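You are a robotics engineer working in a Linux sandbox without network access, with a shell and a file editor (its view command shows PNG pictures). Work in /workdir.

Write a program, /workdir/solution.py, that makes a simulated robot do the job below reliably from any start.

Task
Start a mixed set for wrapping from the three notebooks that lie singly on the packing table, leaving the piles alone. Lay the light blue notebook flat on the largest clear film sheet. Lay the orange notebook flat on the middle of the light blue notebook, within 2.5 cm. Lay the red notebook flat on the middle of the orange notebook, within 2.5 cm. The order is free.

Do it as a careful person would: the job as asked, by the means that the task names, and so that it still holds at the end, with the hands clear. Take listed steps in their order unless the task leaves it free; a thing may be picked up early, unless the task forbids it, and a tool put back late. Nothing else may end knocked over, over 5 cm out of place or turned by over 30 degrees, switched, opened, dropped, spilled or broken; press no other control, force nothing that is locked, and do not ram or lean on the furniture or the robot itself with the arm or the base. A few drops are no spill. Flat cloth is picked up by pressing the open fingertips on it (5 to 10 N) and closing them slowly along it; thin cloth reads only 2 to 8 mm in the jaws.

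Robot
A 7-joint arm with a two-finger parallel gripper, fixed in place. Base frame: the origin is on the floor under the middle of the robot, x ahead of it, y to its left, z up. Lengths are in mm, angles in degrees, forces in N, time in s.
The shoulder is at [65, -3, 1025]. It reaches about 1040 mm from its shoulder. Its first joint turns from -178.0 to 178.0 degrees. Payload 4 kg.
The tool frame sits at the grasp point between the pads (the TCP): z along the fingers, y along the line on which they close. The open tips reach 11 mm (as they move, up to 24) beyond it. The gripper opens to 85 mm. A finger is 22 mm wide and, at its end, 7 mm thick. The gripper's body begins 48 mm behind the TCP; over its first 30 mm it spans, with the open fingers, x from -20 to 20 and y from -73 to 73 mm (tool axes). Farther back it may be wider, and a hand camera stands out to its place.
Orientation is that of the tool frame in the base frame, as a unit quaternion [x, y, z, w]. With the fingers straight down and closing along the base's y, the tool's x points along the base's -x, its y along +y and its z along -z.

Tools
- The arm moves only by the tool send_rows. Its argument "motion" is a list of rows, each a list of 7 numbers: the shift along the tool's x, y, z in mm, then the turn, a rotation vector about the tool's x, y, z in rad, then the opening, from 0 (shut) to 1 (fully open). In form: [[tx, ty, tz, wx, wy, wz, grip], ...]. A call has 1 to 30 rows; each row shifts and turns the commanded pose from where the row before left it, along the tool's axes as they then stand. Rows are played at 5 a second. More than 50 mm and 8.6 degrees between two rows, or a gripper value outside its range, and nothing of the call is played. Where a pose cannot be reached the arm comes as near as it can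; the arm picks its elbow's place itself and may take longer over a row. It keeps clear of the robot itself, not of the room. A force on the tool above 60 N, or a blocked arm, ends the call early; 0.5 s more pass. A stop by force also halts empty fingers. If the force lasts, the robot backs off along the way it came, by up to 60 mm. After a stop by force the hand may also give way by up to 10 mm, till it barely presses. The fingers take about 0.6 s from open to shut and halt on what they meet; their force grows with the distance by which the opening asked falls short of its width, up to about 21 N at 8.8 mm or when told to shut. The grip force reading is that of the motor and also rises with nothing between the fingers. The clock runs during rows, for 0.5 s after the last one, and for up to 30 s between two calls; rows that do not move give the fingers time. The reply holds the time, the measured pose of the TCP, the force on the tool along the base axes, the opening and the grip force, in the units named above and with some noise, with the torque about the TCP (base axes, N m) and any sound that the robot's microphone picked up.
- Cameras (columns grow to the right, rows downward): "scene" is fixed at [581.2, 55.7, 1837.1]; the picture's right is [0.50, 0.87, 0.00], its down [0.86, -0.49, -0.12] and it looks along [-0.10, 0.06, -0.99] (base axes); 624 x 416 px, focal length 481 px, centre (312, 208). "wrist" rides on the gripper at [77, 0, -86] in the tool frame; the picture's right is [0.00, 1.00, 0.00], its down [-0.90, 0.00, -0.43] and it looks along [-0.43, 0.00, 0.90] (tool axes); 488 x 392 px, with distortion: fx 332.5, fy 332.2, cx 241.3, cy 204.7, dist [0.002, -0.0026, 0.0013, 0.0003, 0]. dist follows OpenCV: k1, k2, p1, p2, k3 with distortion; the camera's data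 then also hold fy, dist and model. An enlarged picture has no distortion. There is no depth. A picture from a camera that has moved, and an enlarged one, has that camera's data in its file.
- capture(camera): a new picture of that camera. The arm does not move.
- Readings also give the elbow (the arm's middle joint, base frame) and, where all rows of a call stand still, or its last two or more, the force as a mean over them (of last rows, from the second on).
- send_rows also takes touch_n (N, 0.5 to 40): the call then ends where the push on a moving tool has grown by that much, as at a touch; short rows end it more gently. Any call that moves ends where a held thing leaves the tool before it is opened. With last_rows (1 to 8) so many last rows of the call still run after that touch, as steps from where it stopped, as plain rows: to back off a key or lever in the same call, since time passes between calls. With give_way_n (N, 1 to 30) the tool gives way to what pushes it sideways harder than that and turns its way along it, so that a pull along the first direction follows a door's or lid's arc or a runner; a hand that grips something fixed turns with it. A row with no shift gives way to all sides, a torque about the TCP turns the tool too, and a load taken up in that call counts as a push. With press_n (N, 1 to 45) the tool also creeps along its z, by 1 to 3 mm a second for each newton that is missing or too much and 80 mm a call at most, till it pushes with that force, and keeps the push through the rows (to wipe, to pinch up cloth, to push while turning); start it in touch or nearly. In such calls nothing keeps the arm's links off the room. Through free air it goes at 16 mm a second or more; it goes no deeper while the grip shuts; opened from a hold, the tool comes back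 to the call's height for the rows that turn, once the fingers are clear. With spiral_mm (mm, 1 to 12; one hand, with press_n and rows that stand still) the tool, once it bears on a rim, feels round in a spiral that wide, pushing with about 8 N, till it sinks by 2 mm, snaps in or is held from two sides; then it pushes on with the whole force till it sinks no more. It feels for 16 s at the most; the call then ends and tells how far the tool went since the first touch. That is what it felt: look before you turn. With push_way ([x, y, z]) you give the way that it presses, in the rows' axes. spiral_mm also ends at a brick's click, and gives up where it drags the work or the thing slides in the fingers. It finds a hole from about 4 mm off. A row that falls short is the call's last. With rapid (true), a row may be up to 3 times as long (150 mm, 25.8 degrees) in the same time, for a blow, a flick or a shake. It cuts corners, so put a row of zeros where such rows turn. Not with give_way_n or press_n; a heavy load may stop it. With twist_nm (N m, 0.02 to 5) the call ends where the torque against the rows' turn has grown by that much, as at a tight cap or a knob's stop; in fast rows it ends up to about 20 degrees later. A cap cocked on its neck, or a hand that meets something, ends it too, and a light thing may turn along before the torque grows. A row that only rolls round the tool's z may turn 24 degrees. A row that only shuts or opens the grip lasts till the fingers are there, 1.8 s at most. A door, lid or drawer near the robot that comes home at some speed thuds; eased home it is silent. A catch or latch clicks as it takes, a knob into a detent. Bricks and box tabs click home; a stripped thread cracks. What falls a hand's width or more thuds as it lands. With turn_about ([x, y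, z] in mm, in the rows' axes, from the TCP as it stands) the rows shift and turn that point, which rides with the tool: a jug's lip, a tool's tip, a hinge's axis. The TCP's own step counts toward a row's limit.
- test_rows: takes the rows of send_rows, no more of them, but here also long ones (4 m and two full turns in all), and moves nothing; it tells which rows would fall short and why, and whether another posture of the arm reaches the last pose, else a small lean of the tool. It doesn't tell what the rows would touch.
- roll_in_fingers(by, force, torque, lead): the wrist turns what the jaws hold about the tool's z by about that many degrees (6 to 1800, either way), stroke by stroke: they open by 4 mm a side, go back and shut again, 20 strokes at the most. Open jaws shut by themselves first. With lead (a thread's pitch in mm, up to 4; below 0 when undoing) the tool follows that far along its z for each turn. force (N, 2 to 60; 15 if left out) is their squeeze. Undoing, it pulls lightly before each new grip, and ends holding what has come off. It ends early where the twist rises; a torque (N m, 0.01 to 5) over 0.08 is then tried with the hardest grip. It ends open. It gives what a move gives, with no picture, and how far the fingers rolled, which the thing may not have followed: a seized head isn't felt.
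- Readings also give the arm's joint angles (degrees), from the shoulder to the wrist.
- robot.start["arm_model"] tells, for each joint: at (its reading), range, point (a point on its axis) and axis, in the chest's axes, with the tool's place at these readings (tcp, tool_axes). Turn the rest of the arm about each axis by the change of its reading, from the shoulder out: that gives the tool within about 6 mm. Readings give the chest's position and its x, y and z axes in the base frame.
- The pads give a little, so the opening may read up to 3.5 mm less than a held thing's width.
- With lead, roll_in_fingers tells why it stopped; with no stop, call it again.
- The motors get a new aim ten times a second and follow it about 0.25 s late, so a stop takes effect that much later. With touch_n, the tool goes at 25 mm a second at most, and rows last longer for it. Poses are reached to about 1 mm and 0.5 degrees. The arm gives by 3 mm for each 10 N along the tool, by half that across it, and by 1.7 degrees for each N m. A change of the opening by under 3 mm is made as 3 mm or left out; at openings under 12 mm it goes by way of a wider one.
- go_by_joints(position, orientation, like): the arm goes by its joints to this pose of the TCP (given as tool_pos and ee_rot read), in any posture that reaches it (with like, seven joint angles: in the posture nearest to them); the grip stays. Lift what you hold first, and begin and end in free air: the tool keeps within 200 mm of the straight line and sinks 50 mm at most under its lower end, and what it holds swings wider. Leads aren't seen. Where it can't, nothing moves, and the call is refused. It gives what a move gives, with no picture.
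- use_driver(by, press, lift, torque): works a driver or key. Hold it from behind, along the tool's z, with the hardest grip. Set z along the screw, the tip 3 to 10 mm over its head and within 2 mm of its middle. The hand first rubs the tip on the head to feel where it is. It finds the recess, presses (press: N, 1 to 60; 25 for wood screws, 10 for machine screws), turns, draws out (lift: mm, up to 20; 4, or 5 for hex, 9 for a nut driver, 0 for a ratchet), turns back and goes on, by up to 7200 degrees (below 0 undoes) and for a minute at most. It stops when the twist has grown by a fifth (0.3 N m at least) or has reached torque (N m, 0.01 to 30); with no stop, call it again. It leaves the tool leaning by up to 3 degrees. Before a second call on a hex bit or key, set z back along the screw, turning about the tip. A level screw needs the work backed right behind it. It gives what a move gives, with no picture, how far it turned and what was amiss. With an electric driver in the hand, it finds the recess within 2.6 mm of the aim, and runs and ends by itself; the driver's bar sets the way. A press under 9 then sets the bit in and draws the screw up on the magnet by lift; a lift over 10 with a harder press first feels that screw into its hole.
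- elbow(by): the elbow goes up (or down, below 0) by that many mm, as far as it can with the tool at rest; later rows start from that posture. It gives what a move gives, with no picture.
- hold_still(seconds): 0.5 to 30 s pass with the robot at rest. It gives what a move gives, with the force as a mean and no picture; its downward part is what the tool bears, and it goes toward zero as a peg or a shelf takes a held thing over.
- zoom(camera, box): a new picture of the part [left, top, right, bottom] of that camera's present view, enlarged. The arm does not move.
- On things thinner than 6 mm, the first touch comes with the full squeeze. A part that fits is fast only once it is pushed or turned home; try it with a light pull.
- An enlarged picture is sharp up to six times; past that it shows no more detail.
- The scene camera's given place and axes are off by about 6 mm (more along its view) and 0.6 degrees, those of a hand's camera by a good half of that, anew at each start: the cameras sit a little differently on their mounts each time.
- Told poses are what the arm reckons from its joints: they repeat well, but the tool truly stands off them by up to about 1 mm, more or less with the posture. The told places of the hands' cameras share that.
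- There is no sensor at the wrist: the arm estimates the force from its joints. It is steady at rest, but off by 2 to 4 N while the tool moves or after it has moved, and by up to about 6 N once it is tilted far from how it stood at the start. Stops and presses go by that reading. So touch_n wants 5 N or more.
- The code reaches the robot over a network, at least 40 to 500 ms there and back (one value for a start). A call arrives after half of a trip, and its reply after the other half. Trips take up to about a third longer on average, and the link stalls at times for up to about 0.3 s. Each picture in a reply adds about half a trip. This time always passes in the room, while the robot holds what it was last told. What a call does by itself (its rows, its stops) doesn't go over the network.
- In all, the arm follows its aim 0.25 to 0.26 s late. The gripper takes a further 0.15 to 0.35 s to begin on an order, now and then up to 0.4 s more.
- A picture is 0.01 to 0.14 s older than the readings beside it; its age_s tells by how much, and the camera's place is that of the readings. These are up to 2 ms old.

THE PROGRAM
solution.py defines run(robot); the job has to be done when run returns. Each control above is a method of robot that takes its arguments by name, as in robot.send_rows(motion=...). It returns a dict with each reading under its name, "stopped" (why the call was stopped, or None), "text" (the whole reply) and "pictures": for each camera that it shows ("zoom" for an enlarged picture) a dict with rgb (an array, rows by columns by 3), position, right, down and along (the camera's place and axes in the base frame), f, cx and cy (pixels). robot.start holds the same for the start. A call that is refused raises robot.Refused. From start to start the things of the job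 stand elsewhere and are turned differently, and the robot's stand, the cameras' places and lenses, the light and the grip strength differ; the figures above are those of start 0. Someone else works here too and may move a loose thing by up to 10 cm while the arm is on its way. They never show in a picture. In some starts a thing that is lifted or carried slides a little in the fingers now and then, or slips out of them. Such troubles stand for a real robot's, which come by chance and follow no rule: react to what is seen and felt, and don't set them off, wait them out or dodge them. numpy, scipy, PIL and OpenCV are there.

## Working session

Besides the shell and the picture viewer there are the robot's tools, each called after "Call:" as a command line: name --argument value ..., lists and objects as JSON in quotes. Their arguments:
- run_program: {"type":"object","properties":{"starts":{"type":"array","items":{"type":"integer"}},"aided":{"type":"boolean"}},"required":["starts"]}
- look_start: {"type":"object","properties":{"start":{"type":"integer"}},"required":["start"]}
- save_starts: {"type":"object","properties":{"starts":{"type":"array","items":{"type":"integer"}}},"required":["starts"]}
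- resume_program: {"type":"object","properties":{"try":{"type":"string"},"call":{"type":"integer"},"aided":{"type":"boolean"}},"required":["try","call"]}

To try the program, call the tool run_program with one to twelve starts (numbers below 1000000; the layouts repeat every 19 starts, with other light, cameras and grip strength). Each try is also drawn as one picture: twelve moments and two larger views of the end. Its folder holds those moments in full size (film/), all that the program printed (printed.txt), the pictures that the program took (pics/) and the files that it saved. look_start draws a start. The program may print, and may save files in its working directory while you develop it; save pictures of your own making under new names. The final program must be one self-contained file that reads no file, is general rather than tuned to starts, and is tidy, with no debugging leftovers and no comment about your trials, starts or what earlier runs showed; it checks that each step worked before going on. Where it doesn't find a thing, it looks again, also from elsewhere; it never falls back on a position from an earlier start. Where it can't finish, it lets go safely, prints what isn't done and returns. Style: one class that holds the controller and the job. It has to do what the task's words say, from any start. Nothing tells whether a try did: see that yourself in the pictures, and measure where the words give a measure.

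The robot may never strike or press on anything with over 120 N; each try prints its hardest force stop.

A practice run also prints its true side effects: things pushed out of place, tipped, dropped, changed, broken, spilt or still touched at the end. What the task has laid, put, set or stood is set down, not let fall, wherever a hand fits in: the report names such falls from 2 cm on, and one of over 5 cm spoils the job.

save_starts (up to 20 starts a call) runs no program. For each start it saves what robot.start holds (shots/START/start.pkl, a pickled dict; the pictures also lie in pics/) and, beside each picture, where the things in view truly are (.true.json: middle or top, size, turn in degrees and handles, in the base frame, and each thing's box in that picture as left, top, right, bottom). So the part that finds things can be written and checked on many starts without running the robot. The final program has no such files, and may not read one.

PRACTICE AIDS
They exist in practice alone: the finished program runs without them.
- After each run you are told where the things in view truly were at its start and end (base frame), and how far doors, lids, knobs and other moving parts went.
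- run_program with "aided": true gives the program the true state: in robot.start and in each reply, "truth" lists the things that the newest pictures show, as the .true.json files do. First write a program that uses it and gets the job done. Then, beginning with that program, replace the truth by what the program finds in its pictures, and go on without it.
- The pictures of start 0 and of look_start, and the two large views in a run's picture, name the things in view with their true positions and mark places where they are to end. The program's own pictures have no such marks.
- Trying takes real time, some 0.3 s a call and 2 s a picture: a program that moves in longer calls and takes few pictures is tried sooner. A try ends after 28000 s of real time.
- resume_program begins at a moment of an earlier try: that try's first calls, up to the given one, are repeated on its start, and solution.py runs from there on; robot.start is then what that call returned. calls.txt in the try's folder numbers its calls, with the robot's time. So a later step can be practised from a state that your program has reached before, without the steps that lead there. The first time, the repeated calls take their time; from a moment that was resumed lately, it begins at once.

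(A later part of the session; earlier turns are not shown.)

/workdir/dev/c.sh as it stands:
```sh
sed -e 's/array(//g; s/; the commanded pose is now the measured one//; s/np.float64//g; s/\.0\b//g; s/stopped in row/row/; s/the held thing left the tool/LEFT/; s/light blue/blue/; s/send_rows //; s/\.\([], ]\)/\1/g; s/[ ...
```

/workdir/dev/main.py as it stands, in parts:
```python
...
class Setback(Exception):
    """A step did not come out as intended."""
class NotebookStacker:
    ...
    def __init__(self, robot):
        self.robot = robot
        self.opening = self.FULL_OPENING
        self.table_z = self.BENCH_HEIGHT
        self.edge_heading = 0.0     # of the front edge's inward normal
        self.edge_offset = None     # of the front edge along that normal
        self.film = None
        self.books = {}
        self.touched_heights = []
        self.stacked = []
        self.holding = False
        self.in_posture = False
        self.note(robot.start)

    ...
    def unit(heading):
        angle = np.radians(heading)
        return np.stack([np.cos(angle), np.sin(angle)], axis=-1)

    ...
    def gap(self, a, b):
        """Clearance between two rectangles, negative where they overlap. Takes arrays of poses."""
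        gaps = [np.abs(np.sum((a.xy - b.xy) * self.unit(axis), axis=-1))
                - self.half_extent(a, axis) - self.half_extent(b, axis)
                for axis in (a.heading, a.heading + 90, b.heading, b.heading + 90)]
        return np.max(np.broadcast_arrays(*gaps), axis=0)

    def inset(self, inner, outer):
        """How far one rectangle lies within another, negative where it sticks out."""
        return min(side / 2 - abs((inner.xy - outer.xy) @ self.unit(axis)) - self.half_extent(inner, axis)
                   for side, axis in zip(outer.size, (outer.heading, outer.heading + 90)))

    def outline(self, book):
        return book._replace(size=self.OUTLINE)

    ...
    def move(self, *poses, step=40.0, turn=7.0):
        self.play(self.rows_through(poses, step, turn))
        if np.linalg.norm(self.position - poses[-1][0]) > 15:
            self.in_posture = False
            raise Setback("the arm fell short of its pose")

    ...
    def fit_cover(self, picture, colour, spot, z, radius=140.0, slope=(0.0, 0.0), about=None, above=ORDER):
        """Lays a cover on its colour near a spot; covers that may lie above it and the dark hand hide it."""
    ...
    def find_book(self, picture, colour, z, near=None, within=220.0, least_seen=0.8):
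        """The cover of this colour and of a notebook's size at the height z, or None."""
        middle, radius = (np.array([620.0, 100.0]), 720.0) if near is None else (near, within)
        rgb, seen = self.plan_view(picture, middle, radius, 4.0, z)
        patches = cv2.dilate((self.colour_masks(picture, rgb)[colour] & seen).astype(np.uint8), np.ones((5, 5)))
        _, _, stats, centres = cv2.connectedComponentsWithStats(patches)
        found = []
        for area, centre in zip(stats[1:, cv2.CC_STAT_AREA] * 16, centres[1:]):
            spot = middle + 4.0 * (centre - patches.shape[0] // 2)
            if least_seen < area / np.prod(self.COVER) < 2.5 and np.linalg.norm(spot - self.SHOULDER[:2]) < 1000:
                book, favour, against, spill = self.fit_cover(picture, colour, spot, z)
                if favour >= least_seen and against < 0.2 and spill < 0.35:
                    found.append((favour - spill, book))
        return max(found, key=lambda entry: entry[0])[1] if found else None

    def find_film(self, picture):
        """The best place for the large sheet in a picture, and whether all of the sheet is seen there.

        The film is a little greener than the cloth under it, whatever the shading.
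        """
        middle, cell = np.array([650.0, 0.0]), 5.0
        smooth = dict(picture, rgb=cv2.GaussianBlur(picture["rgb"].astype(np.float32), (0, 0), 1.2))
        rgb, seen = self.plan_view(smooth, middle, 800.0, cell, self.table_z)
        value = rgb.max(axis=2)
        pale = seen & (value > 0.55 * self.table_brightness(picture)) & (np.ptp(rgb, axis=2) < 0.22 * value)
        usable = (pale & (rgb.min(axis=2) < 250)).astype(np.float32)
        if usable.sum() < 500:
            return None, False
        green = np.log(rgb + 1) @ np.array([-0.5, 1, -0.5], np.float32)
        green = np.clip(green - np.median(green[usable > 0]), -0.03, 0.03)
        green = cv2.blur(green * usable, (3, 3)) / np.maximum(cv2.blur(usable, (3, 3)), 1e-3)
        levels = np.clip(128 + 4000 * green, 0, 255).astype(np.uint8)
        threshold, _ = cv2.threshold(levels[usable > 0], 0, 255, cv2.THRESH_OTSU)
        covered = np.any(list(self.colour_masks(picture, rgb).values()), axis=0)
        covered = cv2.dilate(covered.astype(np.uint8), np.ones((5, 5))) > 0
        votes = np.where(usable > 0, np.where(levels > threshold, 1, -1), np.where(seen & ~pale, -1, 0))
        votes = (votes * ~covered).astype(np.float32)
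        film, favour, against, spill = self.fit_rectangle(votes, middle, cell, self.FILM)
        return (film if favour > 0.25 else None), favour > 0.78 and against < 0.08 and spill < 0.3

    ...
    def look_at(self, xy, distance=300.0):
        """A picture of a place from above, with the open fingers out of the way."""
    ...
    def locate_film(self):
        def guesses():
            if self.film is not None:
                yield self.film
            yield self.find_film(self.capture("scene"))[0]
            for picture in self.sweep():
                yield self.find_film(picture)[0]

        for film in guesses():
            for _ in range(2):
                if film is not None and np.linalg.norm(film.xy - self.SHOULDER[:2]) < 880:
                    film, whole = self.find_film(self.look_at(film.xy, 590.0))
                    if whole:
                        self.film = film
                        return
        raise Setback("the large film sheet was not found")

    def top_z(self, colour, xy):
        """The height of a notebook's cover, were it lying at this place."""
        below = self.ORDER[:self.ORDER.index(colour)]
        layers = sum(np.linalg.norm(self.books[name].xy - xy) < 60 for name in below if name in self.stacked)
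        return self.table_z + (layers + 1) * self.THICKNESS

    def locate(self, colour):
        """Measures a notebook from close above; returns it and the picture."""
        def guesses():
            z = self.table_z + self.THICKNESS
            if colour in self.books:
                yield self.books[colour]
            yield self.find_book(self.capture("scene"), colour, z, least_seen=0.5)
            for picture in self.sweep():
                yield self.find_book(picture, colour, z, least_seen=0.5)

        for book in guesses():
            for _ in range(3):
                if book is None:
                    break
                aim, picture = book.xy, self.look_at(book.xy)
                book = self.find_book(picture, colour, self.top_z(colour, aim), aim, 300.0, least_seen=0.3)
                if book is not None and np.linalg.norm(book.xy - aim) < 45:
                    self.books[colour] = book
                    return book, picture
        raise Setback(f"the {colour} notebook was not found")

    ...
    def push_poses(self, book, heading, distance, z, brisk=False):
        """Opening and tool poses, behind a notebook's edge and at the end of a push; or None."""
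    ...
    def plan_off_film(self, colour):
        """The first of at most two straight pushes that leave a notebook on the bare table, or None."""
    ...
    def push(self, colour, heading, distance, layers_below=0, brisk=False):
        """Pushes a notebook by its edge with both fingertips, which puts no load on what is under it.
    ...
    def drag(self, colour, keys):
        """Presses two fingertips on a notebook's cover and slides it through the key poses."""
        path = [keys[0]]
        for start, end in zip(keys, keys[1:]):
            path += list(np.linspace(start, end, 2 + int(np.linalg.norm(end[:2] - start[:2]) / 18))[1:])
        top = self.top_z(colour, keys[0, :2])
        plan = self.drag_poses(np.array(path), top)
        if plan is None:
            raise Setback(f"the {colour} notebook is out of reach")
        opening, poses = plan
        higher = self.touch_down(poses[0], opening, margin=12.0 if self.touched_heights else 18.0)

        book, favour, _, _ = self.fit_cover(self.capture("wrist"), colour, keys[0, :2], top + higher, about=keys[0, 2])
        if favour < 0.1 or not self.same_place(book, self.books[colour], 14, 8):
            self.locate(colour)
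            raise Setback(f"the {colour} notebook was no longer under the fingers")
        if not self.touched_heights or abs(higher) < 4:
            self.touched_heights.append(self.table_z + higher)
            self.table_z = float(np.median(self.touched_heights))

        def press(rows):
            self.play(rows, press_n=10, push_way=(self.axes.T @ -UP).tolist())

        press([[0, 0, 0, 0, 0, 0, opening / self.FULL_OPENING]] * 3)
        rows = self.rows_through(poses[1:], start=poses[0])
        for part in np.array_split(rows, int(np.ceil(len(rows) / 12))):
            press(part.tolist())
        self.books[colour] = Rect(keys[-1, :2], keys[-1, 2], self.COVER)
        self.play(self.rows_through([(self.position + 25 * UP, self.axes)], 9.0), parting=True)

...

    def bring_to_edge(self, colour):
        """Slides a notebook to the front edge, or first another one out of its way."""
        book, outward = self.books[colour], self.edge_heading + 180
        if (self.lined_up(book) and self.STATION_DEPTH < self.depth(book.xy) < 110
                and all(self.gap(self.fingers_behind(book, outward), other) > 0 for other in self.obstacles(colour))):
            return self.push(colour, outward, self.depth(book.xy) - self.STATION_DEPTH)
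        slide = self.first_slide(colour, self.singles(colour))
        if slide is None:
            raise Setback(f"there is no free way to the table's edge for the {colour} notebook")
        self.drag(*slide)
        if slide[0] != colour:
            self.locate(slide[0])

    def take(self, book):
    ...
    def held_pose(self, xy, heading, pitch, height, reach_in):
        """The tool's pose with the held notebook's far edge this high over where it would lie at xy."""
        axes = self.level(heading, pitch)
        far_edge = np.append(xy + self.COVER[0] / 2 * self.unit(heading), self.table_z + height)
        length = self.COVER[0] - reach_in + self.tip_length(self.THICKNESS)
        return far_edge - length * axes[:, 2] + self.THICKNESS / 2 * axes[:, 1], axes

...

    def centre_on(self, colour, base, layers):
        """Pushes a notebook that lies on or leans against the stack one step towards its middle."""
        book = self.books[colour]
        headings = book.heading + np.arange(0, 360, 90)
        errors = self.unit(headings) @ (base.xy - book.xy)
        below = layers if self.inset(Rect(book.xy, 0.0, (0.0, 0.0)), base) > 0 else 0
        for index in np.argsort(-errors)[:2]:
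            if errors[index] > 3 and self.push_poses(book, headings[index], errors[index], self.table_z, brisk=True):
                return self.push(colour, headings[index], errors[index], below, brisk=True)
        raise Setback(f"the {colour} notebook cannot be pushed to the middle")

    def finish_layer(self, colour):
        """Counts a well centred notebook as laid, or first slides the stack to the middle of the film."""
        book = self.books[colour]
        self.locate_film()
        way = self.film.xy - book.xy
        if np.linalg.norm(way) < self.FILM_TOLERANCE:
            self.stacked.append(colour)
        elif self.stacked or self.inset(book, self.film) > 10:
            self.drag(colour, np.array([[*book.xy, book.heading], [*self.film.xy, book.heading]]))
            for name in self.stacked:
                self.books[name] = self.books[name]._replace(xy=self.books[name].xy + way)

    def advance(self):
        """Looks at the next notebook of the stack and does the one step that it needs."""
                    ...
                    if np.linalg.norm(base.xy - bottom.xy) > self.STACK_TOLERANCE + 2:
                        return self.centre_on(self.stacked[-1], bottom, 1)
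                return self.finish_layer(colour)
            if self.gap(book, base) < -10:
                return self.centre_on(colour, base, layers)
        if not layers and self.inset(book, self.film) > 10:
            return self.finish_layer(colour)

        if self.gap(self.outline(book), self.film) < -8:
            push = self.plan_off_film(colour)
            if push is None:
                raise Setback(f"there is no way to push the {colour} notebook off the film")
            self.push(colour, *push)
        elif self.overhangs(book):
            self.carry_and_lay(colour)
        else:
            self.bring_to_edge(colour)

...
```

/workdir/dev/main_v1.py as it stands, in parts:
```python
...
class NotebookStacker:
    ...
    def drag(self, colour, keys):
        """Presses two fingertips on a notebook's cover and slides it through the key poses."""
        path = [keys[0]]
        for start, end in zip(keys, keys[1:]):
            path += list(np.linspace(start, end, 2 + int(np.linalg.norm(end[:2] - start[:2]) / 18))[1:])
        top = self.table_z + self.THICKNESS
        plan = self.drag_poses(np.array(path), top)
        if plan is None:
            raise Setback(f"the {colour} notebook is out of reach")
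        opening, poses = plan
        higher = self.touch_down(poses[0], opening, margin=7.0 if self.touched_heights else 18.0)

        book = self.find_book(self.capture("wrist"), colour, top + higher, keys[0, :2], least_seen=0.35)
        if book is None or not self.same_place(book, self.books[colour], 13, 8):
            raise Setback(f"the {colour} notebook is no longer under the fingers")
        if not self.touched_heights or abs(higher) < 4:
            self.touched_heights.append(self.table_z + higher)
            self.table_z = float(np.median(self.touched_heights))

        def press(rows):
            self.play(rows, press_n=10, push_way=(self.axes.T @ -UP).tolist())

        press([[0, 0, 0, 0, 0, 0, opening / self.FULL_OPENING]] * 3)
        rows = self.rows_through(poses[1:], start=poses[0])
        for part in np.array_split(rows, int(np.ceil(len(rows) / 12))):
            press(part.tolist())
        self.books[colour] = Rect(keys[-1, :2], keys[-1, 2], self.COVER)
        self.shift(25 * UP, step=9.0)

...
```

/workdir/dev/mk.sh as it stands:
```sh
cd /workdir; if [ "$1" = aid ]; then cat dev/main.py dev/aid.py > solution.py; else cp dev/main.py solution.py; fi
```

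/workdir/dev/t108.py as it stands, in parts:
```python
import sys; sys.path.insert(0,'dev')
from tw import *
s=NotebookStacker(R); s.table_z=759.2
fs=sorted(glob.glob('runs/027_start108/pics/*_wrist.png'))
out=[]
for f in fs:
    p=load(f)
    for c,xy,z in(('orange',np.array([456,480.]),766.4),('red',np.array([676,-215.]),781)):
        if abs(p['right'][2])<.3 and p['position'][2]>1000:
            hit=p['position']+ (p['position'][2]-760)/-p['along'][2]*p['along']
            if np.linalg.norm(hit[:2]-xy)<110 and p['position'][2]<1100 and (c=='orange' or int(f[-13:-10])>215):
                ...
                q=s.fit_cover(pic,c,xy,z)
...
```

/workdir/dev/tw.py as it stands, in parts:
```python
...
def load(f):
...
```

```bash
cd /workdir && python - <<'E'
s=open('dev/main.py').read()
def rep(a,b):
    global s
    assert s.count(a)==1,a
    s=s.replace(a,b)
rep('''        self.film = None
        self.books = {}
''','''        self.film = None
        self.film_home = None       # where its middle was first seen
        self.books = {}
''')
rep('''                book, favour, against, spill = self.fit_cover(picture, colour, spot, z)
                if favour >= least_seen and against < 0.2 and spill < 0.35:
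''','''                book, favour, against, spill = self.fit_cover(picture, colour, spot, z)
                # The top of a pile looks too large; so, a little, may anything seen from close by.
                most_spill = 0.2 + 150 / (picture["position"][2] - z)
                if favour >= least_seen and against < 0.2 and spill < most_spill:
''')
rep('''        """The best place for the large sheet in a picture, and whether all of the sheet is seen there.
''','''        """The best place for the large sheet in a picture, and whether a sheet of its size is seen there.
''')
rep('''favour > 0.78 and against < 0.08''','''favour > 0.62 and against < 0.08''')
rep('''            for _ in range(2):
                if film is not None and np.linalg.norm(film.xy - self.SHOULDER[:2]) < 880:
                    film, whole = self.find_film(self.look_at(film.xy, 590.0))
                    if whole:
                        self.film = film
                        return
''','''            for _ in range(3):
                if film is None or np.linalg.norm(film.xy - self.SHOULDER[:2]) > 880:
                    break
                aim = film.xy
                film, fits = self.find_film(self.look_at(aim, 590.0))
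                if fits and np.linalg.norm(film.xy - aim) < 80:
                    self.film = film
                    return
''')
rep('''    def centre_on(self, colour, base, layers):
        """Pushes a notebook that lies on or leans against the stack one step towards its middle."""
        book = self.books[colour]
        headings = book.heading + np.arange(0, 360, 90)
        errors = self.unit(headings) @ (base.xy - book.xy)
''','''    def centre_on(self, colour, base, layers, longest=np.inf):
        """Pushes a notebook that lies on or leans against its base one step towards the base's middle."""
        book = self.books[colour]
        headings = book.heading + np.arange(0, 360, 90)
        errors = self.unit(headings) @ (base.xy - book.xy)
''')
rep('''            if errors[index] > 3 and self.push_poses(book, headings[index], errors[index], self.table_z, brisk=True):
                return self.push(colour, headings[index], errors[index], below, brisk=True)
''','''            heading, distance = headings[index], min(errors[index], longest)
            if distance > 3 and self.push_poses(book, heading, distance, self.table_z, brisk=True):
                return self.push(colour, heading, distance, below, brisk=True)
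''')
rep('''        """Counts a well centred notebook as laid, or first slides the stack to the middle of the film."""
        book = self.books[colour]
        self.locate_film()
        way = self.film.xy - book.xy
        if np.linalg.norm(way) < self.FILM_TOLERANCE:
            self.stacked.append(colour)
        elif self.stacked or self.inset(book, self.film) > 10:
            self.drag(colour, np.array([[*book.xy, book.heading], [*self.film.xy, book.heading]]))
            for name in self.stacked:
                self.books[name] = self.books[name]._replace(xy=self.books[name].xy + way)
''','''        """Counts a notebook as laid, or first pushes the stack a short way towards the film's middle.

        Once the film has shifted, anywhere on it will do, lest it be pushed out of its place.
        """
        book = self.books[colour]
        self.locate_film()
        on_film = self.inset(book, self.film) > 10
        shifted = np.linalg.norm(self.film.xy - self.film_home) > 15
        if np.linalg.norm(self.film.xy - book.xy) < self.FILM_TOLERANCE or (on_film and shifted):
            self.stacked.append(colour)
        elif self.stacked or on_film:
            self.centre_on(colour, self.film, 0, longest=35.0)
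            way = self.books[colour].xy - book.xy
            for name in self.stacked:
                self.books[name] = self.books[name]._replace(xy=self.books[name].xy + way)
''')
rep('''                    self.locate_film()
                self.advance()
''','''                    self.locate_film()
                    self.film_home = self.film.xy
                self.advance()
''')
rep('''        """Presses two fingertips on a notebook's cover and slides it through the key poses."""
''','''        """Presses two fingertips on a notebook on the bare table and slides it through the key poses."""
''')
rep('''        top = self.top_z(colour, keys[0, :2])
        plan = self.drag_poses''','''        top = self.table_z + self.THICKNESS
        plan = self.drag_poses''')
open('dev/main.py','w').write(s)
E
awk 'length>120{print FILENAME": "FNR": "length}' dev/main.py; cat dev/tv2.py | head -40; cat dev/tweak.py
```

```text
import pickle,glob,json,time,sys,numpy as np,cv2
sys.path.insert(0,'dev'); from main import *
np.set_printoptions(precision=2,suppress=True,linewidth=200)
class R: start={'tool_pos':[0,0,0],'ee_rot':[0,1,0,0]}
s=NotebookStacker(R)
_f=s.fit_rectangle
def fr(*a):
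    r=_f(*a); s.quality=r[1:]; return r
s.fit_rectangle=fr
def prep(p,wrist):
    p=dict(p); p['clear']=np.ones(p['rgb'].shape[:2],np.uint8)
    if wrist: p['clear'][255:,:138]=0; p['clear'][255:,350:]=0
    return p
def book(p,c,T,**k):
    s.quality=None; b=s.find_book(p,c,767,**k); t=T[c+' notebook']
    if b is None: return f'{c[0]}:None {None if s.quality is None else np.array(s.quality)}'
    cen=np.array(t['centre'][:2])-4*s.unit(t['yaw']+180)
    return f"{c[0]}:{(b.xy-cen).round().astype(int)} {s.wrap(b.heading-t['yaw']-90,180):.0f} {np.array(s.quality)}"
def film(p,T):
    f,ok=s.find_film(p)
    return f"F:{None if f is None else ((f.xy-T['wrapping film']['centre'][:2]).round().astype(int),round(float(f.heading)-99))} {ok} {np.array(s.quality)}"
def edge(p,T,mid,r):
    e=s.find_edge(p,np.array(mid,float),r); E=T['wrapping film']['centre'][0]-240.7
    return 'E:None' if e is None else f"E:{e[0]} {(e[1]-480*s.unit(e[0])[1])/s.unit(e[0])[0]-E:.1f}"
if __name__=='__main__':
  t0=time.time()
  for i in range(19):
    p=prep(pickle.load(open(f'shots/{i}/start.pkl','rb'))['pictures']['scene'],0)
    T={t['name']:t for t in json.load(open(f'shots/{i}/pics/000_scene.true.json'))['things']}
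    print(i,*[book(p,c,T) for c in s.ORDER])
  for f in sorted(glob.glob('runs/009_*/survey.pkl')):
    d=pickle.load(open(f,'rb')); T=d['T']
    print(f[14:16],*[book(prep(d[c],1),c,T) for c in s.ORDER])
  print(time.time()-t0)

def TWEAK(s):
    f=s.sight_landing; offs=OFFS
    def g(c,b,r):
        b,r=f(c,b,r)
        if offs.get(c):
            a,l=offs[c].pop(0); h=s.laying_heading(b); b=b._replace(xy=b.xy+a*s.unit(h)+l*s.unit(h+90))
        return b,r
    s.sight_landing=g
```

```bash
cd /workdir && python - <<'E'
s=open('dev/main.py').read()
def rep(a,b):
    global s
    assert s.count(a)==1,a
    s=s.replace(a,b)
rep('''0.2 + 150 / (picture["position"][2] - z)''','''0.22 + 150 / np.linalg.norm(picture["position"] - np.append(spot, z))''')
rep('''    def bring_to_edge(self, colour):
''','''    def overlaps_film(self, colour):
        return self.gap(self.outline(self.books[colour]), self.film) < -8

    def push_off_film(self, colour):
        """Pushes instead of dragging: a pressed notebook may take the film along."""
        push = self.plan_off_film(colour)
        if push is None:
            raise Setback(f"there is no way to push the {colour} notebook off the film")
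        self.push(colour, *push)

    def bring_to_edge(self, colour):
''')
rep('''        self.drag(*slide)
        if slide[0] != colour:
            self.locate(slide[0])
''','''        name, keys = slide
        if self.overlaps_film(name):
            self.push_off_film(name)
        else:
            self.drag(name, keys)
        if name != colour:
            self.locate(name)
''')
rep('''        if self.gap(self.outline(book), self.film) < -8:
            push = self.plan_off_film(colour)
            if push is None:
                raise Setback(f"there is no way to push the {colour} notebook off the film")
            self.push(colour, *push)
''','''        if self.overlaps_film(colour):
            self.push_off_film(colour)
''')
open('dev/main.py','w').write(s)
E
awk 'length>120{print FILENAME": "FNR": "length}' dev/main.py; python dev/t108.py | awk '{print $3}' | sort | uniq -c; python dev/tv2.py | cut -c1-150 | head -19
cat > dev/tweak4.py <<'E'

def TWEAK(s):
    # forced mis-lays of blue on the film, and a shove of the laid blue while orange is held
    f=s.lay; offs=BLUE
    def g(xy,h,z,r):
        if not s.stacked and offs:
            xy=xy+offs.pop(0); s.move(s.held_pose(xy,h,18,13,r),step=30.)
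        return f(xy,h,z,r)
    s.lay=g
E
sh dev/mk.sh aid
```

```text
      3 False
     35 True
0 l:[-4  1] 0 [0.99 0.   0.06] o:[-7  1] 0 [0.99 0.   0.03] r:[-8 -2] 0 [1.   0.   0.02]
1 l:None [0.72 0.19 0.  ] o:[ -3 -17] -0 [1.   0.   0.08] r:[ -6 -19] -0 [0.99 0.   0.04]
2 l:[ 1 -1] 0 [0.95 0.03 0.  ] o:[ 2 -4] -0 [0.99 0.   0.05] r:[ 5 -7] -0 [0.99 0.   0.07]
3 l:[ 9 -8] 0 [0.88 0.11 0.03] o:[  4 -10] -0 [1.   0.   0.16] r:[  6 -10] -0 [1.  0.  0.1]
4 l:[-3 -4] 0 [0.99 0.01 0.08] o:[-3 -3] -0 [1.  0.  0.1] r:[-3 -3] -0 [1.   0.   0.11]
5 l:[-1 -2] -0 [0.96 0.02 0.01] o:[-1 -3] -0 [1.   0.   0.18] r:[ 0 -3] -0 [1.   0.   0.15]
6 l:[  2 -13] 0 [1.   0.   0.07] o:[ 3 -8] 1 [1.   0.   0.05] r:[ -1 -10] 1 [1.   0.   0.08]
7 l:[7 3] 0 [0.99 0.   0.15] o:[4 6] 0 [1.   0.   0.21] r:[6 7] 0 [1.   0.   0.17]
8 l:[ 2 13] -0 [0.99 0.   0.02] o:[ 1 13] -0 [1.   0.   0.11] r:[ 1 13] -0 [1.   0.   0.12]
9 l:[-18   6] -0 [0.96 0.03 0.01] o:[-19   6] -0 [1.   0.   0.16] r:[-19   5] -0 [1.   0.   0.16]
10 l:[ 7 10] 0 [0.99 0.   0.07] o:[ 6 13] 0 [1.   0.   0.14] r:[ 6 15] -0 [1.   0.   0.17]
11 l:[-23   4] 2 [0.83 0.15 0.  ] o:[-19   2] -0 [1.   0.   0.17] r:[-19   3] -0 [1.   0.   0.19]
12 l:[-5 -6] 0 [0.99 0.01 0.07] o:[-8 -5] 0 [1.   0.   0.15] r:[-10  -5] 0 [1.   0.   0.15]
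13 l:[-16  12] 0 [0.98 0.01 0.02] o:[-13  13] -0 [1.   0.   0.14] r:[-14  11] -0 [1.  0.  0.1]
14 l:[  3 -12] 0 [0.98 0.01 0.01] o:[  4 -14] -0 [1.  0.  0.1] r:[  6 -21] -0 [0.99 0.   0.03]
15 l:[4 1] 0 [1.   0.   0.11] o:[2 1] -0 [0.99 0.   0.06] r:[2 4] 0 [1.   0.   0.14]
16 l:[-3 -5] 0 [0.99 0.   0.04] o:[-3 -8] -0 [0.98 0.   0.  ] r:[-2 -9] -0 [0.98 0.   0.  ]
17 l:[14  5] 0 [0.91 0.08 0.04] o:[12  4] 1 [1.   0.   0.15] r:[11  6] 0 [1.   0.   0.13]
18 l:[ 4 -6] 0 [0.99 0.01 0.06] o:[ 4 -5] -0 [1.   0.   0.14] r:[ 4 -5] 0 [1.   0.   0.13]
```

Call:
run_program --starts '[106,108]' --aided true

```text
start 106: the program ran to its end; ended at 204 s after 129 calls; force stops 0; side effects: none; picture: runs/030_start106/film.png
truly, at the start (base frame, mm): light blue notebook middle [485.0, 42.0, 763.0], turned 146.0 degrees; wrapping film middle [625.0, -258.0, 760.0], its own corners [[422.0, -78.0, 760.0], [487.0, -492.0, 760.0], [828.0, -439.0, 760.0], [763.0, -24.0, 760.0]], 100% lying open; orange notebook middle [641.0, 416.0, 764.0], turned -90.0 degrees; red notebook middle [604.0, 526.0, 764.0], turned -90.0 degrees; cover of the light blue notebook middle [482.0, 44.0, 767.0], turned to -0.0 degrees (shut 0.0, open 170.0)
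truly, at the end (base frame, mm): light blue notebook middle [623.0, -269.0, 764.0], turned 8.0 degrees; wrapping film middle [625.0, -259.0, 760.0], its own corners [[422.0, -78.0, 760.0], [487.0, -493.0, 760.0], [828.0, -439.0, 760.0], [763.0, -24.0, 760.0]], 100% lying open; orange notebook middle [628.0, -263.0, 771.0], turned -171.0 degrees; red notebook middle [627.0, -259.0, 778.0], turned -171.0 degrees
truly, parts that move: cover of the light blue notebook turns from 0 (shut) to 170 (open) degrees: -0 at the start, -0 to -0 on the way, -0 at the end; tape roll turns from 0 (shut) to 360 (open) degrees: -0 at the start, -0 to -0 on the way, -0 at the end
The notebooks are stacked on the film.

start 108: the program ran to its end; ended at 220 s after 121 calls; force stops 0; side effects: none; picture: runs/030_start108/film.png
truly, at the start (base frame, mm): light blue notebook middle [753.0, 124.0, 763.0], turned 35.0 degrees; wrapping film middle [675.0, -208.0, 760.0], its own corners [[472.0, -28.0, 760.0], [537.0, -443.0, 760.0], [878.0, -389.0, 760.0], [813.0, 26.0, 760.0]], 100% lying open; orange notebook middle [537.0, 312.0, 764.0], turned -90.0 degrees; red notebook middle [759.0, 344.0, 764.0], turned -90.0 degrees; cover of the light blue notebook middle [756.0, 127.0, 767.0], turned to -0.0 degrees (shut 0.0, open 170.0); strip of tape middle [687.0, -533.0, 854.0], turned -82.0 degrees
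truly, at the end (base frame, mm): light blue notebook middle [672.0, -216.0, 764.0], turned 9.0 degrees; wrapping film middle [675.0, -208.0, 760.0], its own corners [[472.0, -28.0, 760.0], [538.0, -443.0, 760.0], [878.0, -389.0, 760.0], [812.0, 26.0, 760.0]], 100% lying open; orange notebook middle [683.0, -213.0, 771.0], turned -172.0 degrees; red notebook middle [682.0, -211.0, 778.0], turned -171.0 degrees
truly, parts that move: cover of the light blue notebook turns from 0 (shut) to 170 (open) degrees: -0 at the start, -0 to -0 on the way, -0 at the end; tape roll turns from 0 (shut) to 360 (open) degrees: -0 at the start, -0 to -0 on the way, -0 at the end
The notebooks are stacked on the film.
```

Call:
resume_program --try "027_start106" --call 59 --aided true

```text
start 106: the program ran to its end; ended at 404 s after 196 calls; force stops 0; side effects: none; picture: runs/031_start106/film.png
truly, at the start (base frame, mm): light blue notebook middle [485.0, 42.0, 763.0], turned 146.0 degrees; wrapping film middle [625.0, -258.0, 760.0], its own corners [[422.0, -78.0, 760.0], [487.0, -492.0, 760.0], [828.0, -439.0, 760.0], [763.0, -24.0, 760.0]], 100% lying open; orange notebook middle [641.0, 416.0, 764.0], turned -90.0 degrees; red notebook middle [604.0, 526.0, 764.0], turned -90.0 degrees; cover of the light blue notebook middle [482.0, 44.0, 767.0], turned to -0.0 degrees (shut 0.0, open 170.0)
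truly, at the end (base frame, mm): light blue notebook middle [625.0, -270.0, 763.0], turned 9.0 degrees; wrapping film middle [625.0, -261.0, 760.0], its own corners [[422.0, -80.0, 760.0], [488.0, -495.0, 760.0], [828.0, -441.0, 760.0], [763.0, -26.0, 760.0]], 100% lying open; orange notebook middle [629.0, -265.0, 771.0], turned -171.0 degrees; red notebook middle [628.0, -261.0, 778.0], turned -170.0 degrees
truly, parts that move: cover of the light blue notebook turns from 0 (shut) to 170 (open) degrees: -0 at the start, -0 to -0 on the way, -0 at the end; tape roll turns from 0 (shut) to 360 (open) degrees: -0 at the start, -0 to -0 on the way, -0 at the end
setback: the notebook left the fingers
setback: the notebook left the fingers
The notebooks are stacked on the film.
```

```bash
cd /workdir && sh dev/c.sh runs/031_start106/log.txt | head -24; cat > dev/tweak4.py <<'E'

def TWEAK(s):
    k=int(abs(s.position[0])+abs(s.position[1]))%3
    f=s.lay; offs=[np.array(([-75.,-70],[80,40],[-20,100])[k])]; late=(1,2,0)[k]
    def g(xy,h,z,r):
        if not s.stacked and offs:
            xy=xy+offs.pop(0); s.move(s.held_pose(xy,h,18,13,r),step=30.)
        return f(xy,h,z,r)
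    s.lay=g
    fl=s.finish_layer
    def g2(c):
        s.FILM_TOLERANCE=40. if len(s.stacked)>=late else 200.
        return fl(c)
    s.finish_layer=g2; print('variant',k)
E
sh dev/mk.sh aid; cat dev/tweak4.py >> solution.py
```

```text
101 locate_edge 0 383
106 locate_film 623 -262 98.5 625 -260 760
111 locate orange 639 412 0 641 416 764 -90 0
113 locate red 601 521 0 604 526 764 -90 0
118 locate blue 625 -137 94 625 -138 764 3 0
125 touch_down 760.5 lean 0 w 50
131 push blue 94 180
136 locate blue 614 44 94 614 44 763 4 0
144 touch_down 759.6 lean 0 w 46
153 drag blue 614 44 94 512 222 137 410 400 180 46 759.6
157 locate blue 411 403 -1 414 402 763 89 0
167 take -1 35 7.2 103.3 83.6 14 98.9 77.4 75.8 -89.2
174 in hand 0 0 69 expected z 62 yaw 0 7.2
183 lay 623 -256 -82 26.7 63.1 23.2 91 54.3 50.9 -49.8
186 locate blue 624 -270 99 624 -270 764 9 0
188 locate_film 623 -263 99.5 625 -261 760
194 locate orange 638 411 0 641 416 764 -90 0
199 touch_down 759.8 lean 11 w 42
206 drag orange 638 411 0 503 360 0 410 400 0 42 759.7
210 locate orange 478 375 0 479 379 764 -90 0
217 touch_down 759.6 lean 0 w 46
221 drag orange 478 375 0 444 388 0 410 400 0 46 759.6
225 locate orange 477 375 0 479 379 764 -90 0
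230 touch_down 759.6 lean 0 w 46
```

Call:
run_program --starts '[120,121,122,123,126,129]' --aided true

```text
start 120: the program ran to its end; ended at 218 s after 144 calls; force stops 0; side effects: none; picture: runs/032_start120/film.png
truly, at the start (base frame, mm): light blue notebook middle [461.0, 360.0, 763.0], turned 20.0 degrees; wrapping film middle [625.0, -158.0, 760.0], its own corners [[422.0, 22.0, 760.0], [487.0, -392.0, 760.0], [828.0, -338.0, 760.0], [763.0, 76.0, 760.0]], 100% lying open; orange notebook middle [685.0, 273.0, 764.0], turned -90.0 degrees; red notebook middle [655.0, 607.0, 764.0], turned -90.0 degrees; cover of the light blue notebook middle [465.0, 361.0, 767.0], turned to -0.0 degrees (shut 0.0, open 170.0)
truly, at the end (base frame, mm): light blue notebook middle [608.0, -132.0, 764.0], turned 6.0 degrees; wrapping film middle [625.0, -158.0, 760.0], its own corners [[423.0, 23.0, 760.0], [486.0, -392.0, 760.0], [827.0, -339.0, 760.0], [764.0, 76.0, 760.0]], 100% lying open; orange notebook middle [618.0, -131.0, 771.0], turned -174.0 degrees; red notebook middle [617.0, -129.0, 778.0], turned -175.0 degrees
truly, parts that move: cover of the light blue notebook turns from 0 (shut) to 170 (open) degrees: -0 at the start, -0 to -0 on the way, -0 at the end; tape roll turns from 0 (shut) to 360 (open) degrees: -0 at the start, -0 to -0 on the way, -0 at the end
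variant 2
setback: the orange notebook was no longer under the fingers
The notebooks are stacked on the film.

start 121: the program ran to its end; ended at 312 s after 170 calls; force stops 0; side effects: none; picture: runs/032_start121/film.png
truly, at the start (base frame, mm): light blue notebook middle [631.0, 142.0, 763.0], turned -172.0 degrees; wrapping film middle [625.0, -208.0, 760.0], its own corners [[422.0, -28.0, 760.0], [487.0, -442.0, 760.0], [828.0, -389.0, 760.0], [763.0, 26.0, 760.0]], 100% lying open; orange notebook middle [454.0, 306.0, 764.0], turned -90.0 degrees; red notebook middle [637.0, 405.0, 764.0], turned -90.0 degrees; cover of the light blue notebook middle [627.0, 141.0, 767.0], turned to -0.0 degrees (shut 0.0, open 170.0)
truly, at the end (base frame, mm): light blue notebook middle [611.0, -232.0, 764.0], turned -171.0 degrees; wrapping film middle [626.0, -212.0, 760.0], its own corners [[422.0, -33.0, 760.0], [490.0, -447.0, 760.0], [831.0, -391.0, 760.0], [762.0, 24.0, 760.0]], 100% lying open; orange notebook middle [611.0, -232.0, 771.0], turned -171.0 degrees; red notebook middle [611.0, -229.0, 778.0], turned -171.0 degrees
truly, parts that move: cover of the light blue notebook turns from 0 (shut) to 170 (open) degrees: -0 at the start, -0 to -0 on the way, -0 at the end; tape roll turns from 0 (shut) to 360 (open) degrees: -0 at the start, -0 to -0 on the way, -0 at the end
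variant 0
The notebooks are stacked on the film.

start 122: the program ran to its end; ended at 322 s after 181 calls; force stops 0; side effects: none; picture: runs/032_start122/film.png
truly, at the start (base frame, mm): light blue notebook middle [578.0, 197.0, 763.0], turned -113.0 degrees; wrapping film middle [675.0, -158.0, 760.0], its own corners [[472.0, 22.0, 760.0], [537.0, -393.0, 760.0], [878.0, -339.0, 760.0], [813.0, 76.0, 760.0]], 100% lying open; orange notebook middle [690.0, 349.0, 764.0], turned -90.0 degrees; red notebook middle [740.0, 470.0, 764.0], turned -90.0 degrees; cover of the light blue notebook middle [577.0, 194.0, 767.0], turned to -0.0 degrees (shut 0.0, open 170.0)
truly, at the end (base frame, mm): wrapping film middle [675.0, -158.0, 760.0], its own corners [[471.0, 22.0, 760.0], [538.0, -393.0, 760.0], [879.0, -338.0, 760.0], [812.0, 77.0, 760.0]], 100% lying open; orange notebook middle [659.0, -170.0, 771.0], turned -171.0 degrees; red notebook middle [657.0, -167.0, 778.0], turned -172.0 degrees
truly, parts that move: cover of the light blue notebook turns from 0 (shut) to 170 (open) degrees: -0 at the start, -0 to -0 on the way, -0 at the end; tape roll turns from 0 (shut) to 360 (open) degrees: -0 at the start, -0 to -0 on the way, -0 at the end
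variant 0
setback: the light blue notebook was no longer under the fingers
The notebooks are stacked on the film.

start 123: the program ran to its end; ended at 627 s after 404 calls; force stops 0; side effects: wrap film was pushed out of place; picture: runs/032_start123/film.png
truly, at the start (base frame, mm): light blue notebook middle [665.0, 63.0, 763.0], turned -113.0 degrees; wrapping film middle [725.0, -258.0, 760.0], its own corners [[522.0, -78.0, 760.0], [587.0, -492.0, 760.0], [928.0, -438.0, 760.0], [863.0, -24.0, 760.0]], 100% lying open; orange notebook middle [726.0, 214.0, 764.0], turned -90.0 degrees; red notebook middle [842.0, 328.0, 764.0], turned -90.0 degrees; cover of the light blue notebook middle [664.0, 59.0, 767.0], turned to -0.0 degrees (shut 0.0, open 170.0)
truly, at the end (base frame, mm): light blue notebook middle [613.0, -35.0, 764.0], turned -142.0 degrees; wrapping film middle [637.0, 59.0, 759.0], its own corners [[422.0, 124.0, 681.0], [634.0, -213.0, 760.0], [902.0, 5.0, 760.0], [634.0, 326.0, 782.0]], 98% lying open; orange notebook middle [564.0, 312.0, 764.0], turned -150.0 degrees; red notebook middle [842.0, 328.0, 764.0], turned -90.0 degrees; strip of tape middle [737.0, -583.0, 854.0], turned -82.0 degrees
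truly, parts that move: cover of the light blue notebook turns from 0 (shut) to 170 (open) degrees: -0 at the start, -0 to -0 on the way, -0 at the end; tape roll turns from 0 (shut) to 360 (open) degrees: -0 at the start, -0 to -0 on the way, -0 at the end
variant 0
setback: the grip missed the notebook
setback: the notebook left the fingers
setback: the notebook left the fingers
setback: the light blue notebook has been moved on the stack
setback: the light blue notebook has been moved on the stack
setback: the light blue notebook has been moved on the stack
setback: the light blue notebook has been moved on the stack
setback: the light blue notebook has been moved on the stack
setback: the light blue notebook has been moved on the stack
setback: the orange notebook was not found
setback: the orange notebook was not found
setback: the orange notebook was not found
setback: the orange notebook was not found
setback: the orange notebook was not found
setback: the orange notebook was not found
setback: the orange notebook was not found
setback: the orange notebook was not found
setback: the orange notebook was not found
setback: the orange notebook was not found
Not laid in place: orange, red

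start 126: the program ran to its end; ended at 305 s after 157 calls; force stops 0; side effects: none; picture: runs/032_start126/film.png
truly, at the start (base frame, mm): light blue notebook middle [661.0, 229.0, 763.0], turned 149.0 degrees; wrapping film middle [625.0, -208.0, 760.0], its own corners [[422.0, -28.0, 760.0], [487.0, -442.0, 760.0], [828.0, -389.0, 760.0], [763.0, 26.0, 760.0]], 100% lying open; orange notebook middle [472.0, 500.0, 764.0], turned -90.0 degrees; red notebook middle [568.0, 649.0, 764.0], turned -90.0 degrees
truly, at the end (base frame, mm): light blue notebook middle [618.0, -202.0, 764.0], turned 10.0 degrees; wrapping film middle [625.0, -208.0, 760.0], its own corners [[422.0, -27.0, 760.0], [487.0, -442.0, 760.0], [828.0, -389.0, 760.0], [763.0, 26.0, 760.0]], 100% lying open; orange notebook middle [626.0, -199.0, 771.0], turned -171.0 degrees; red notebook middle [624.0, -194.0, 778.0], turned -172.0 degrees
truly, parts that move: cover of the light blue notebook turns from 0 (shut) to 170 (open) degrees: -0 at the start, -0 to -0 on the way, -0 at the end; tape roll turns from 0 (shut) to 360 (open) degrees: -0 at the start, -0 to -0 on the way, -0 at the end
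variant 2
The notebooks are stacked on the film.

start 129: the program ran to its end; ended at 222 s after 144 calls; force stops 0; side effects: none; picture: runs/032_start129/film.png
truly, at the start (base frame, mm): light blue notebook middle [730.0, 275.0, 763.0], turned -151.0 degrees; wrapping film middle [625.0, -158.0, 760.0], its own corners [[422.0, 22.0, 760.0], [487.0, -392.0, 760.0], [828.0, -338.0, 760.0], [763.0, 76.0, 760.0]], 100% lying open; orange notebook middle [497.0, 100.0, 764.0], turned -90.0 degrees; red notebook middle [545.0, 666.0, 764.0], turned -90.0 degrees
truly, at the end (base frame, mm): light blue notebook middle [632.0, -168.0, 764.0], turned -170.0 degrees; wrapping film middle [626.0, -175.0, 760.0], its own corners [[414.0, -5.0, 760.0], [501.0, -416.0, 760.0], [838.0, -345.0, 760.0], [752.0, 66.0, 760.0]], 100% lying open; orange notebook middle [628.0, -161.0, 771.0], turned -171.0 degrees; red notebook middle [627.0, -158.0, 778.0], turned -171.0 degrees
truly, parts that move: cover of the light blue notebook turns from 0 (shut) to 170 (open) degrees: -0 at the start, -0 to -0 on the way, -0 at the end; tape roll turns from 0 (shut) to 360 (open) degrees: -0 at the start, -0 to -0 on the way, -0 at the end
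variant 2
setback: the notebook left the fingers
setback: the notebook left the fingers
The notebooks are stacked on the film.
```

```bash
cd /workdir; sh dev/c.sh runs/032_start123/log.txt | cut -c1-110 | sed -n 14,75p; echo; sh dev/c.sh runs/032_start129/log.txt | cut -c1-110 | sed -n 10,42p
```

```text
88 take 0 35 7.2 99 86.8 27 100.3 85.5 62.5 -93.9
96 in hand 2 -1 70 expected z 63 yaw 0 7.2
104 lay 652 -320 -80 23.4 65.5 31 88.1 51.7 42.6 -42.8
110 locate blue 658 -331 100 657 -330 764 -170 0
112 locate_film 726 -261 100 723 -260 760
116 locate orange 728 213 0 726 214 764 -90 0
122 touch_down 760.5 lean 11 w 46
130 drag orange 728 213 0 691 180 0 508 400 0 46 760.5
133 locate orange 511 398 0 511 399 764 -90 0
142 take 0 35 7.2 93 84.6 18.9 100.4 90.7 71.3 -94.6
144 STOP row 8: LEFT 587 188.1 826.1 0 2.2 -0.3 2.1
153 locate orange 675 212 152 675 212 764 -118 0
159 touch_down 760.4 lean 0 w 46
166 drag orange 675 212 152 592 306 166 508 400 180 46 760.5
169 locate orange 511 400 0 511 401 764 -90 0
179 take -0 35 7.2 95.1 85.1 21.6 98.9 87.3 68.4 -92.4
180 STOP row 13: LEFT 606.7 -5.4 826.2 0 1.5 0.1 1.3
189 locate orange 658 -14 126 658 -14 764 -144 0
195 touch_down 761.6 lean 0 w 50
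200 push orange 126 70
203 locate blue 656 -280 106 656 -280 764 -164 0
207 locate_film 719 -204 106 713 -204 761
210 locate orange 619 46 124 619 46 764 -146 0
217 touch_down 761.5 lean 0 w 50
222 push orange 124 50
225 locate blue 650 -232 112 649 -232 764 -158 0
228 locate_film 701 -147 113 699 -150 761
231 locate orange 590 91 122 591 90 764 -148 0
237 touch_down 761.5 lean 0 w 50
242 push orange 122 50
245 locate blue 637 -183 116 637 -183 764 -155 0
248 locate_film 685 -94 116 681 -98 761
251 locate orange 562 136 122 563 135 764 -149 0
257 touch_down 760.2 lean 0 w 70
262 push orange 392 30
264 locate orange 586 153 122 588 151 764 -148 0
271 touch_down 761.3 lean 0 w 50
275 push orange 122 40
280 locate blue 630 -137 120 630 -136 764 -151 0
282 locate_film 671 -46 120 668 -48 761
285 locate orange 563 197 120 567 190 764 -150 0
292 touch_down 760.2 lean 0 w 70
296 push orange 390 30
299 locate orange 589 211 120 592 206 764 -149 0
306 touch_down 761.4 lean 0 w 50
310 push orange 120 40
314 locate blue 620 -93 123 620 -92 764 -147 0
316 locate_film 654 3 123.5 653 -1 760
320 locate orange 561 255 120 567 247 764 -149 0
326 touch_down 760.4 lean 0 w 70
330 push orange 390 30
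333 locate orange 588 266 120 593 261 764 -150 0
341 touch_down 761.5 lean 0 w 50
345 push orange 120 50
350 locate blue 614 -36 128 613 -35 764 -142 0
353 locate_film 639 62 128.5 637 59 759
379 locate FAILED Setbackthe orange notebook was not found
406 locate FAILED Setbackthe orange notebook was not found
434 locate FAILED Setbackthe orange notebook was not found
461 locate FAILED Setbackthe orange notebook was not found
487 locate FAILED Setbackthe orange notebook was not found
514 locate FAILED Setbackthe orange notebook was not found

54 STOP row 6: LEFT 614.4 -88.9 817.8 0 -0.7 -1 1.2
60 locate blue 628 -166 100 632 -169 764 -171 0
62 locate_film 626 -169 102.5 626 -175 760
65 locate orange 495 100 1 497 100 764 -90 0
71 touch_down 759.5 lean 0 w 46
78 STOP row 1: LEFT 456.8 403.2 789.8 39.2 -0.2 0.3 -1
78 drag orange 495 100 1 451 252 1 407 404 0 46 759.7
82 locate orange 431 385 0 434 387 764 -90 0
88 touch_down 759.8 lean 0 w 50
92 push orange 180 24
95 locate orange 402 385 1 406 387 764 -90 0
104 take 1 36 7.1 103 83.5 11.1 103.9 80.3 78 -95
108 sight_landing 628 -166 36 -> 627 -166 35 632 -169 764 -171 0
110 in hand 3 -1 66 expected z 63 yaw 0 7.1
118 lay 626 -160 -80 32.8 63.1 17.7 84.6 49.4 62.3 -48.3
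122 locate orange 625 -158 100 628 -161 771 -171 0
122 locate_covered blue 627 -167 100 632 -168 764 -171 0
125 locate_film 626 -169 102.5 626 -175 760
130 locate red 540 664 1 545 666 764 -90 0
136 touch_down 760.2 lean 31 w 35
142 drag red 540 664 1 473 614 1 405 564 0 35 759.9
144 locate red 412 567 -1 416 570 764 -91 0
152 take -1 31 7.1 98.2 88.5 12.1 62.8 76.5 83.9 -59.4
154 STOP row 7: LEFT 495.7 422.4 828.8 0 -0.8 -1.7 -1.9
161 locate red 573 459 162 577 461 764 -109 0
166 touch_down 759.5 lean 6 w 42
171 drag red 573 459 162 490 461 171 406 464 180 42 759.7
177 locate red 481 462 173 485 465 764 -98 0
183 touch_down 759.6 lean 1 w 50
188 push red 180 75
191 locate red 401 458 0 405 461 764 -90 0
200 take 0 36 7.1 101.1 83.3 11 90.3 79.2 80.4 -81.7
205 sight_landing 625 -158 36 -> 624 -158 36 628 -161 771 -171 0
```

View /workdir/runs/032_start123/film.png

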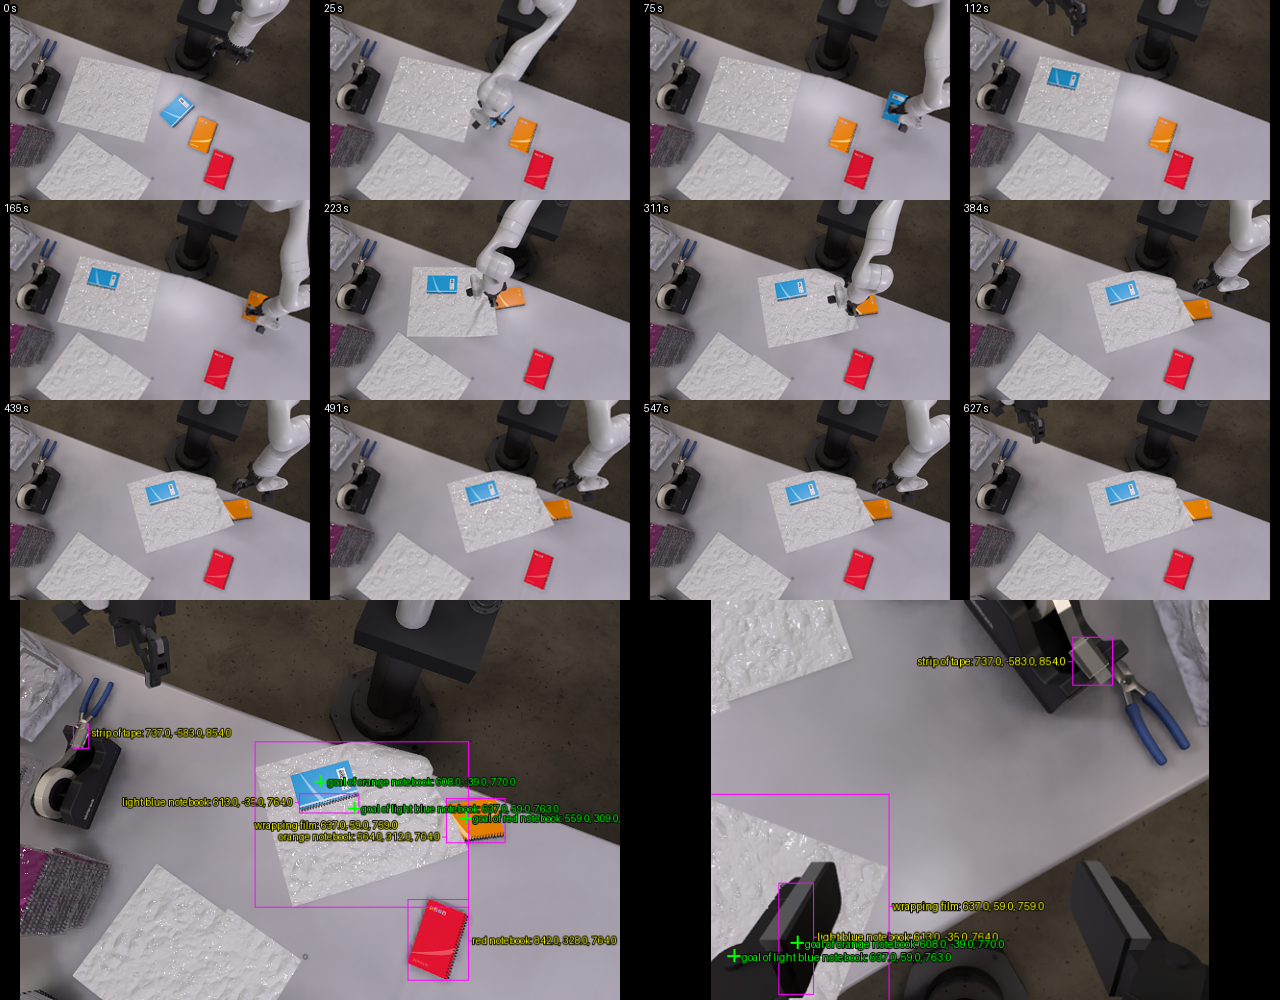

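```bash
cd /workdir && cat dev/cat.py; grep capture runs/032_start123/calls.txt | awk '$2>178 && $2<255' | tr '\n' ';'; python - <<'E'
import glob,json
for f in sorted(glob.glob('/workdir/runs/032_start123/pics/*.json')):
    j=json.load(open(f)); n=int(f.split('/')[-1][:3])
    if 95<n<175: print(f.split('/')[-1],[round(v) for v in j['position']],end=' | ')
E
```

```text
import sys,cv2,numpy as np
n=int(sys.argv[1]); ims=[cv2.imread(f) for f in sys.argv[2:]]
h=max(i.shape[0] for i in ims); w=max(i.shape[1] for i in ims)
ims=[cv2.copyMakeBorder(i,0,h-i.shape[0],0,w-i.shape[1],0) for i in ims]
while len(ims)%n: ims.append(ims[0]*0)
cv2.imwrite('/workdir/dev/o.png',np.vstack([np.hstack(ims[i:i+n]) for i in range(0,len(ims),n)]))
114 187.7 s capture;116 189.2 s capture;125 201.3 s capture;127 203.5 s capture;129 206.8 s capture;131 210.4 s capture;140 223.3 s capture;142 225.6 s capture;144 228.0 s capture;146 230.9 s capture;155 243.0 s capture;157 245.3 s capture;159 247.8 s capture;161 251.4 s capture;102_wrist.json [524, 414, 1059] | 111_scene.json [877, 73, 1723] | 113_wrist.json [652, 152, 1059] | 115_wrist.json [693, 217, 1061] | 120_wrist.json [786, 151, 876] | 128_wrist.json [525, 412, 1059] | 139_wrist.json [650, -65, 1060] | 141_wrist.json [679, -16, 1059] | 151_scene.json [877, 73, 1723] | 153_wrist.json [675, -280, 1059] | 155_wrist.json [650, -233, 1344] | 157_wrist.json [638, 44, 1062] | 167_scene.json [877, 73, 1723] | 169_wrist.json [668, -231, 1060] | 171_wrist.json [647, -182, 1346] | 173_wrist.json [611, 90, 1059] | 
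```

```bash
cd /workdir && P=runs/032_start123/pics; python dev/cat.py 2 $P/141_wrist.png $P/157_wrist.png $P/173_wrist.png $P/151_scene.png
```

```text
(no output)
```

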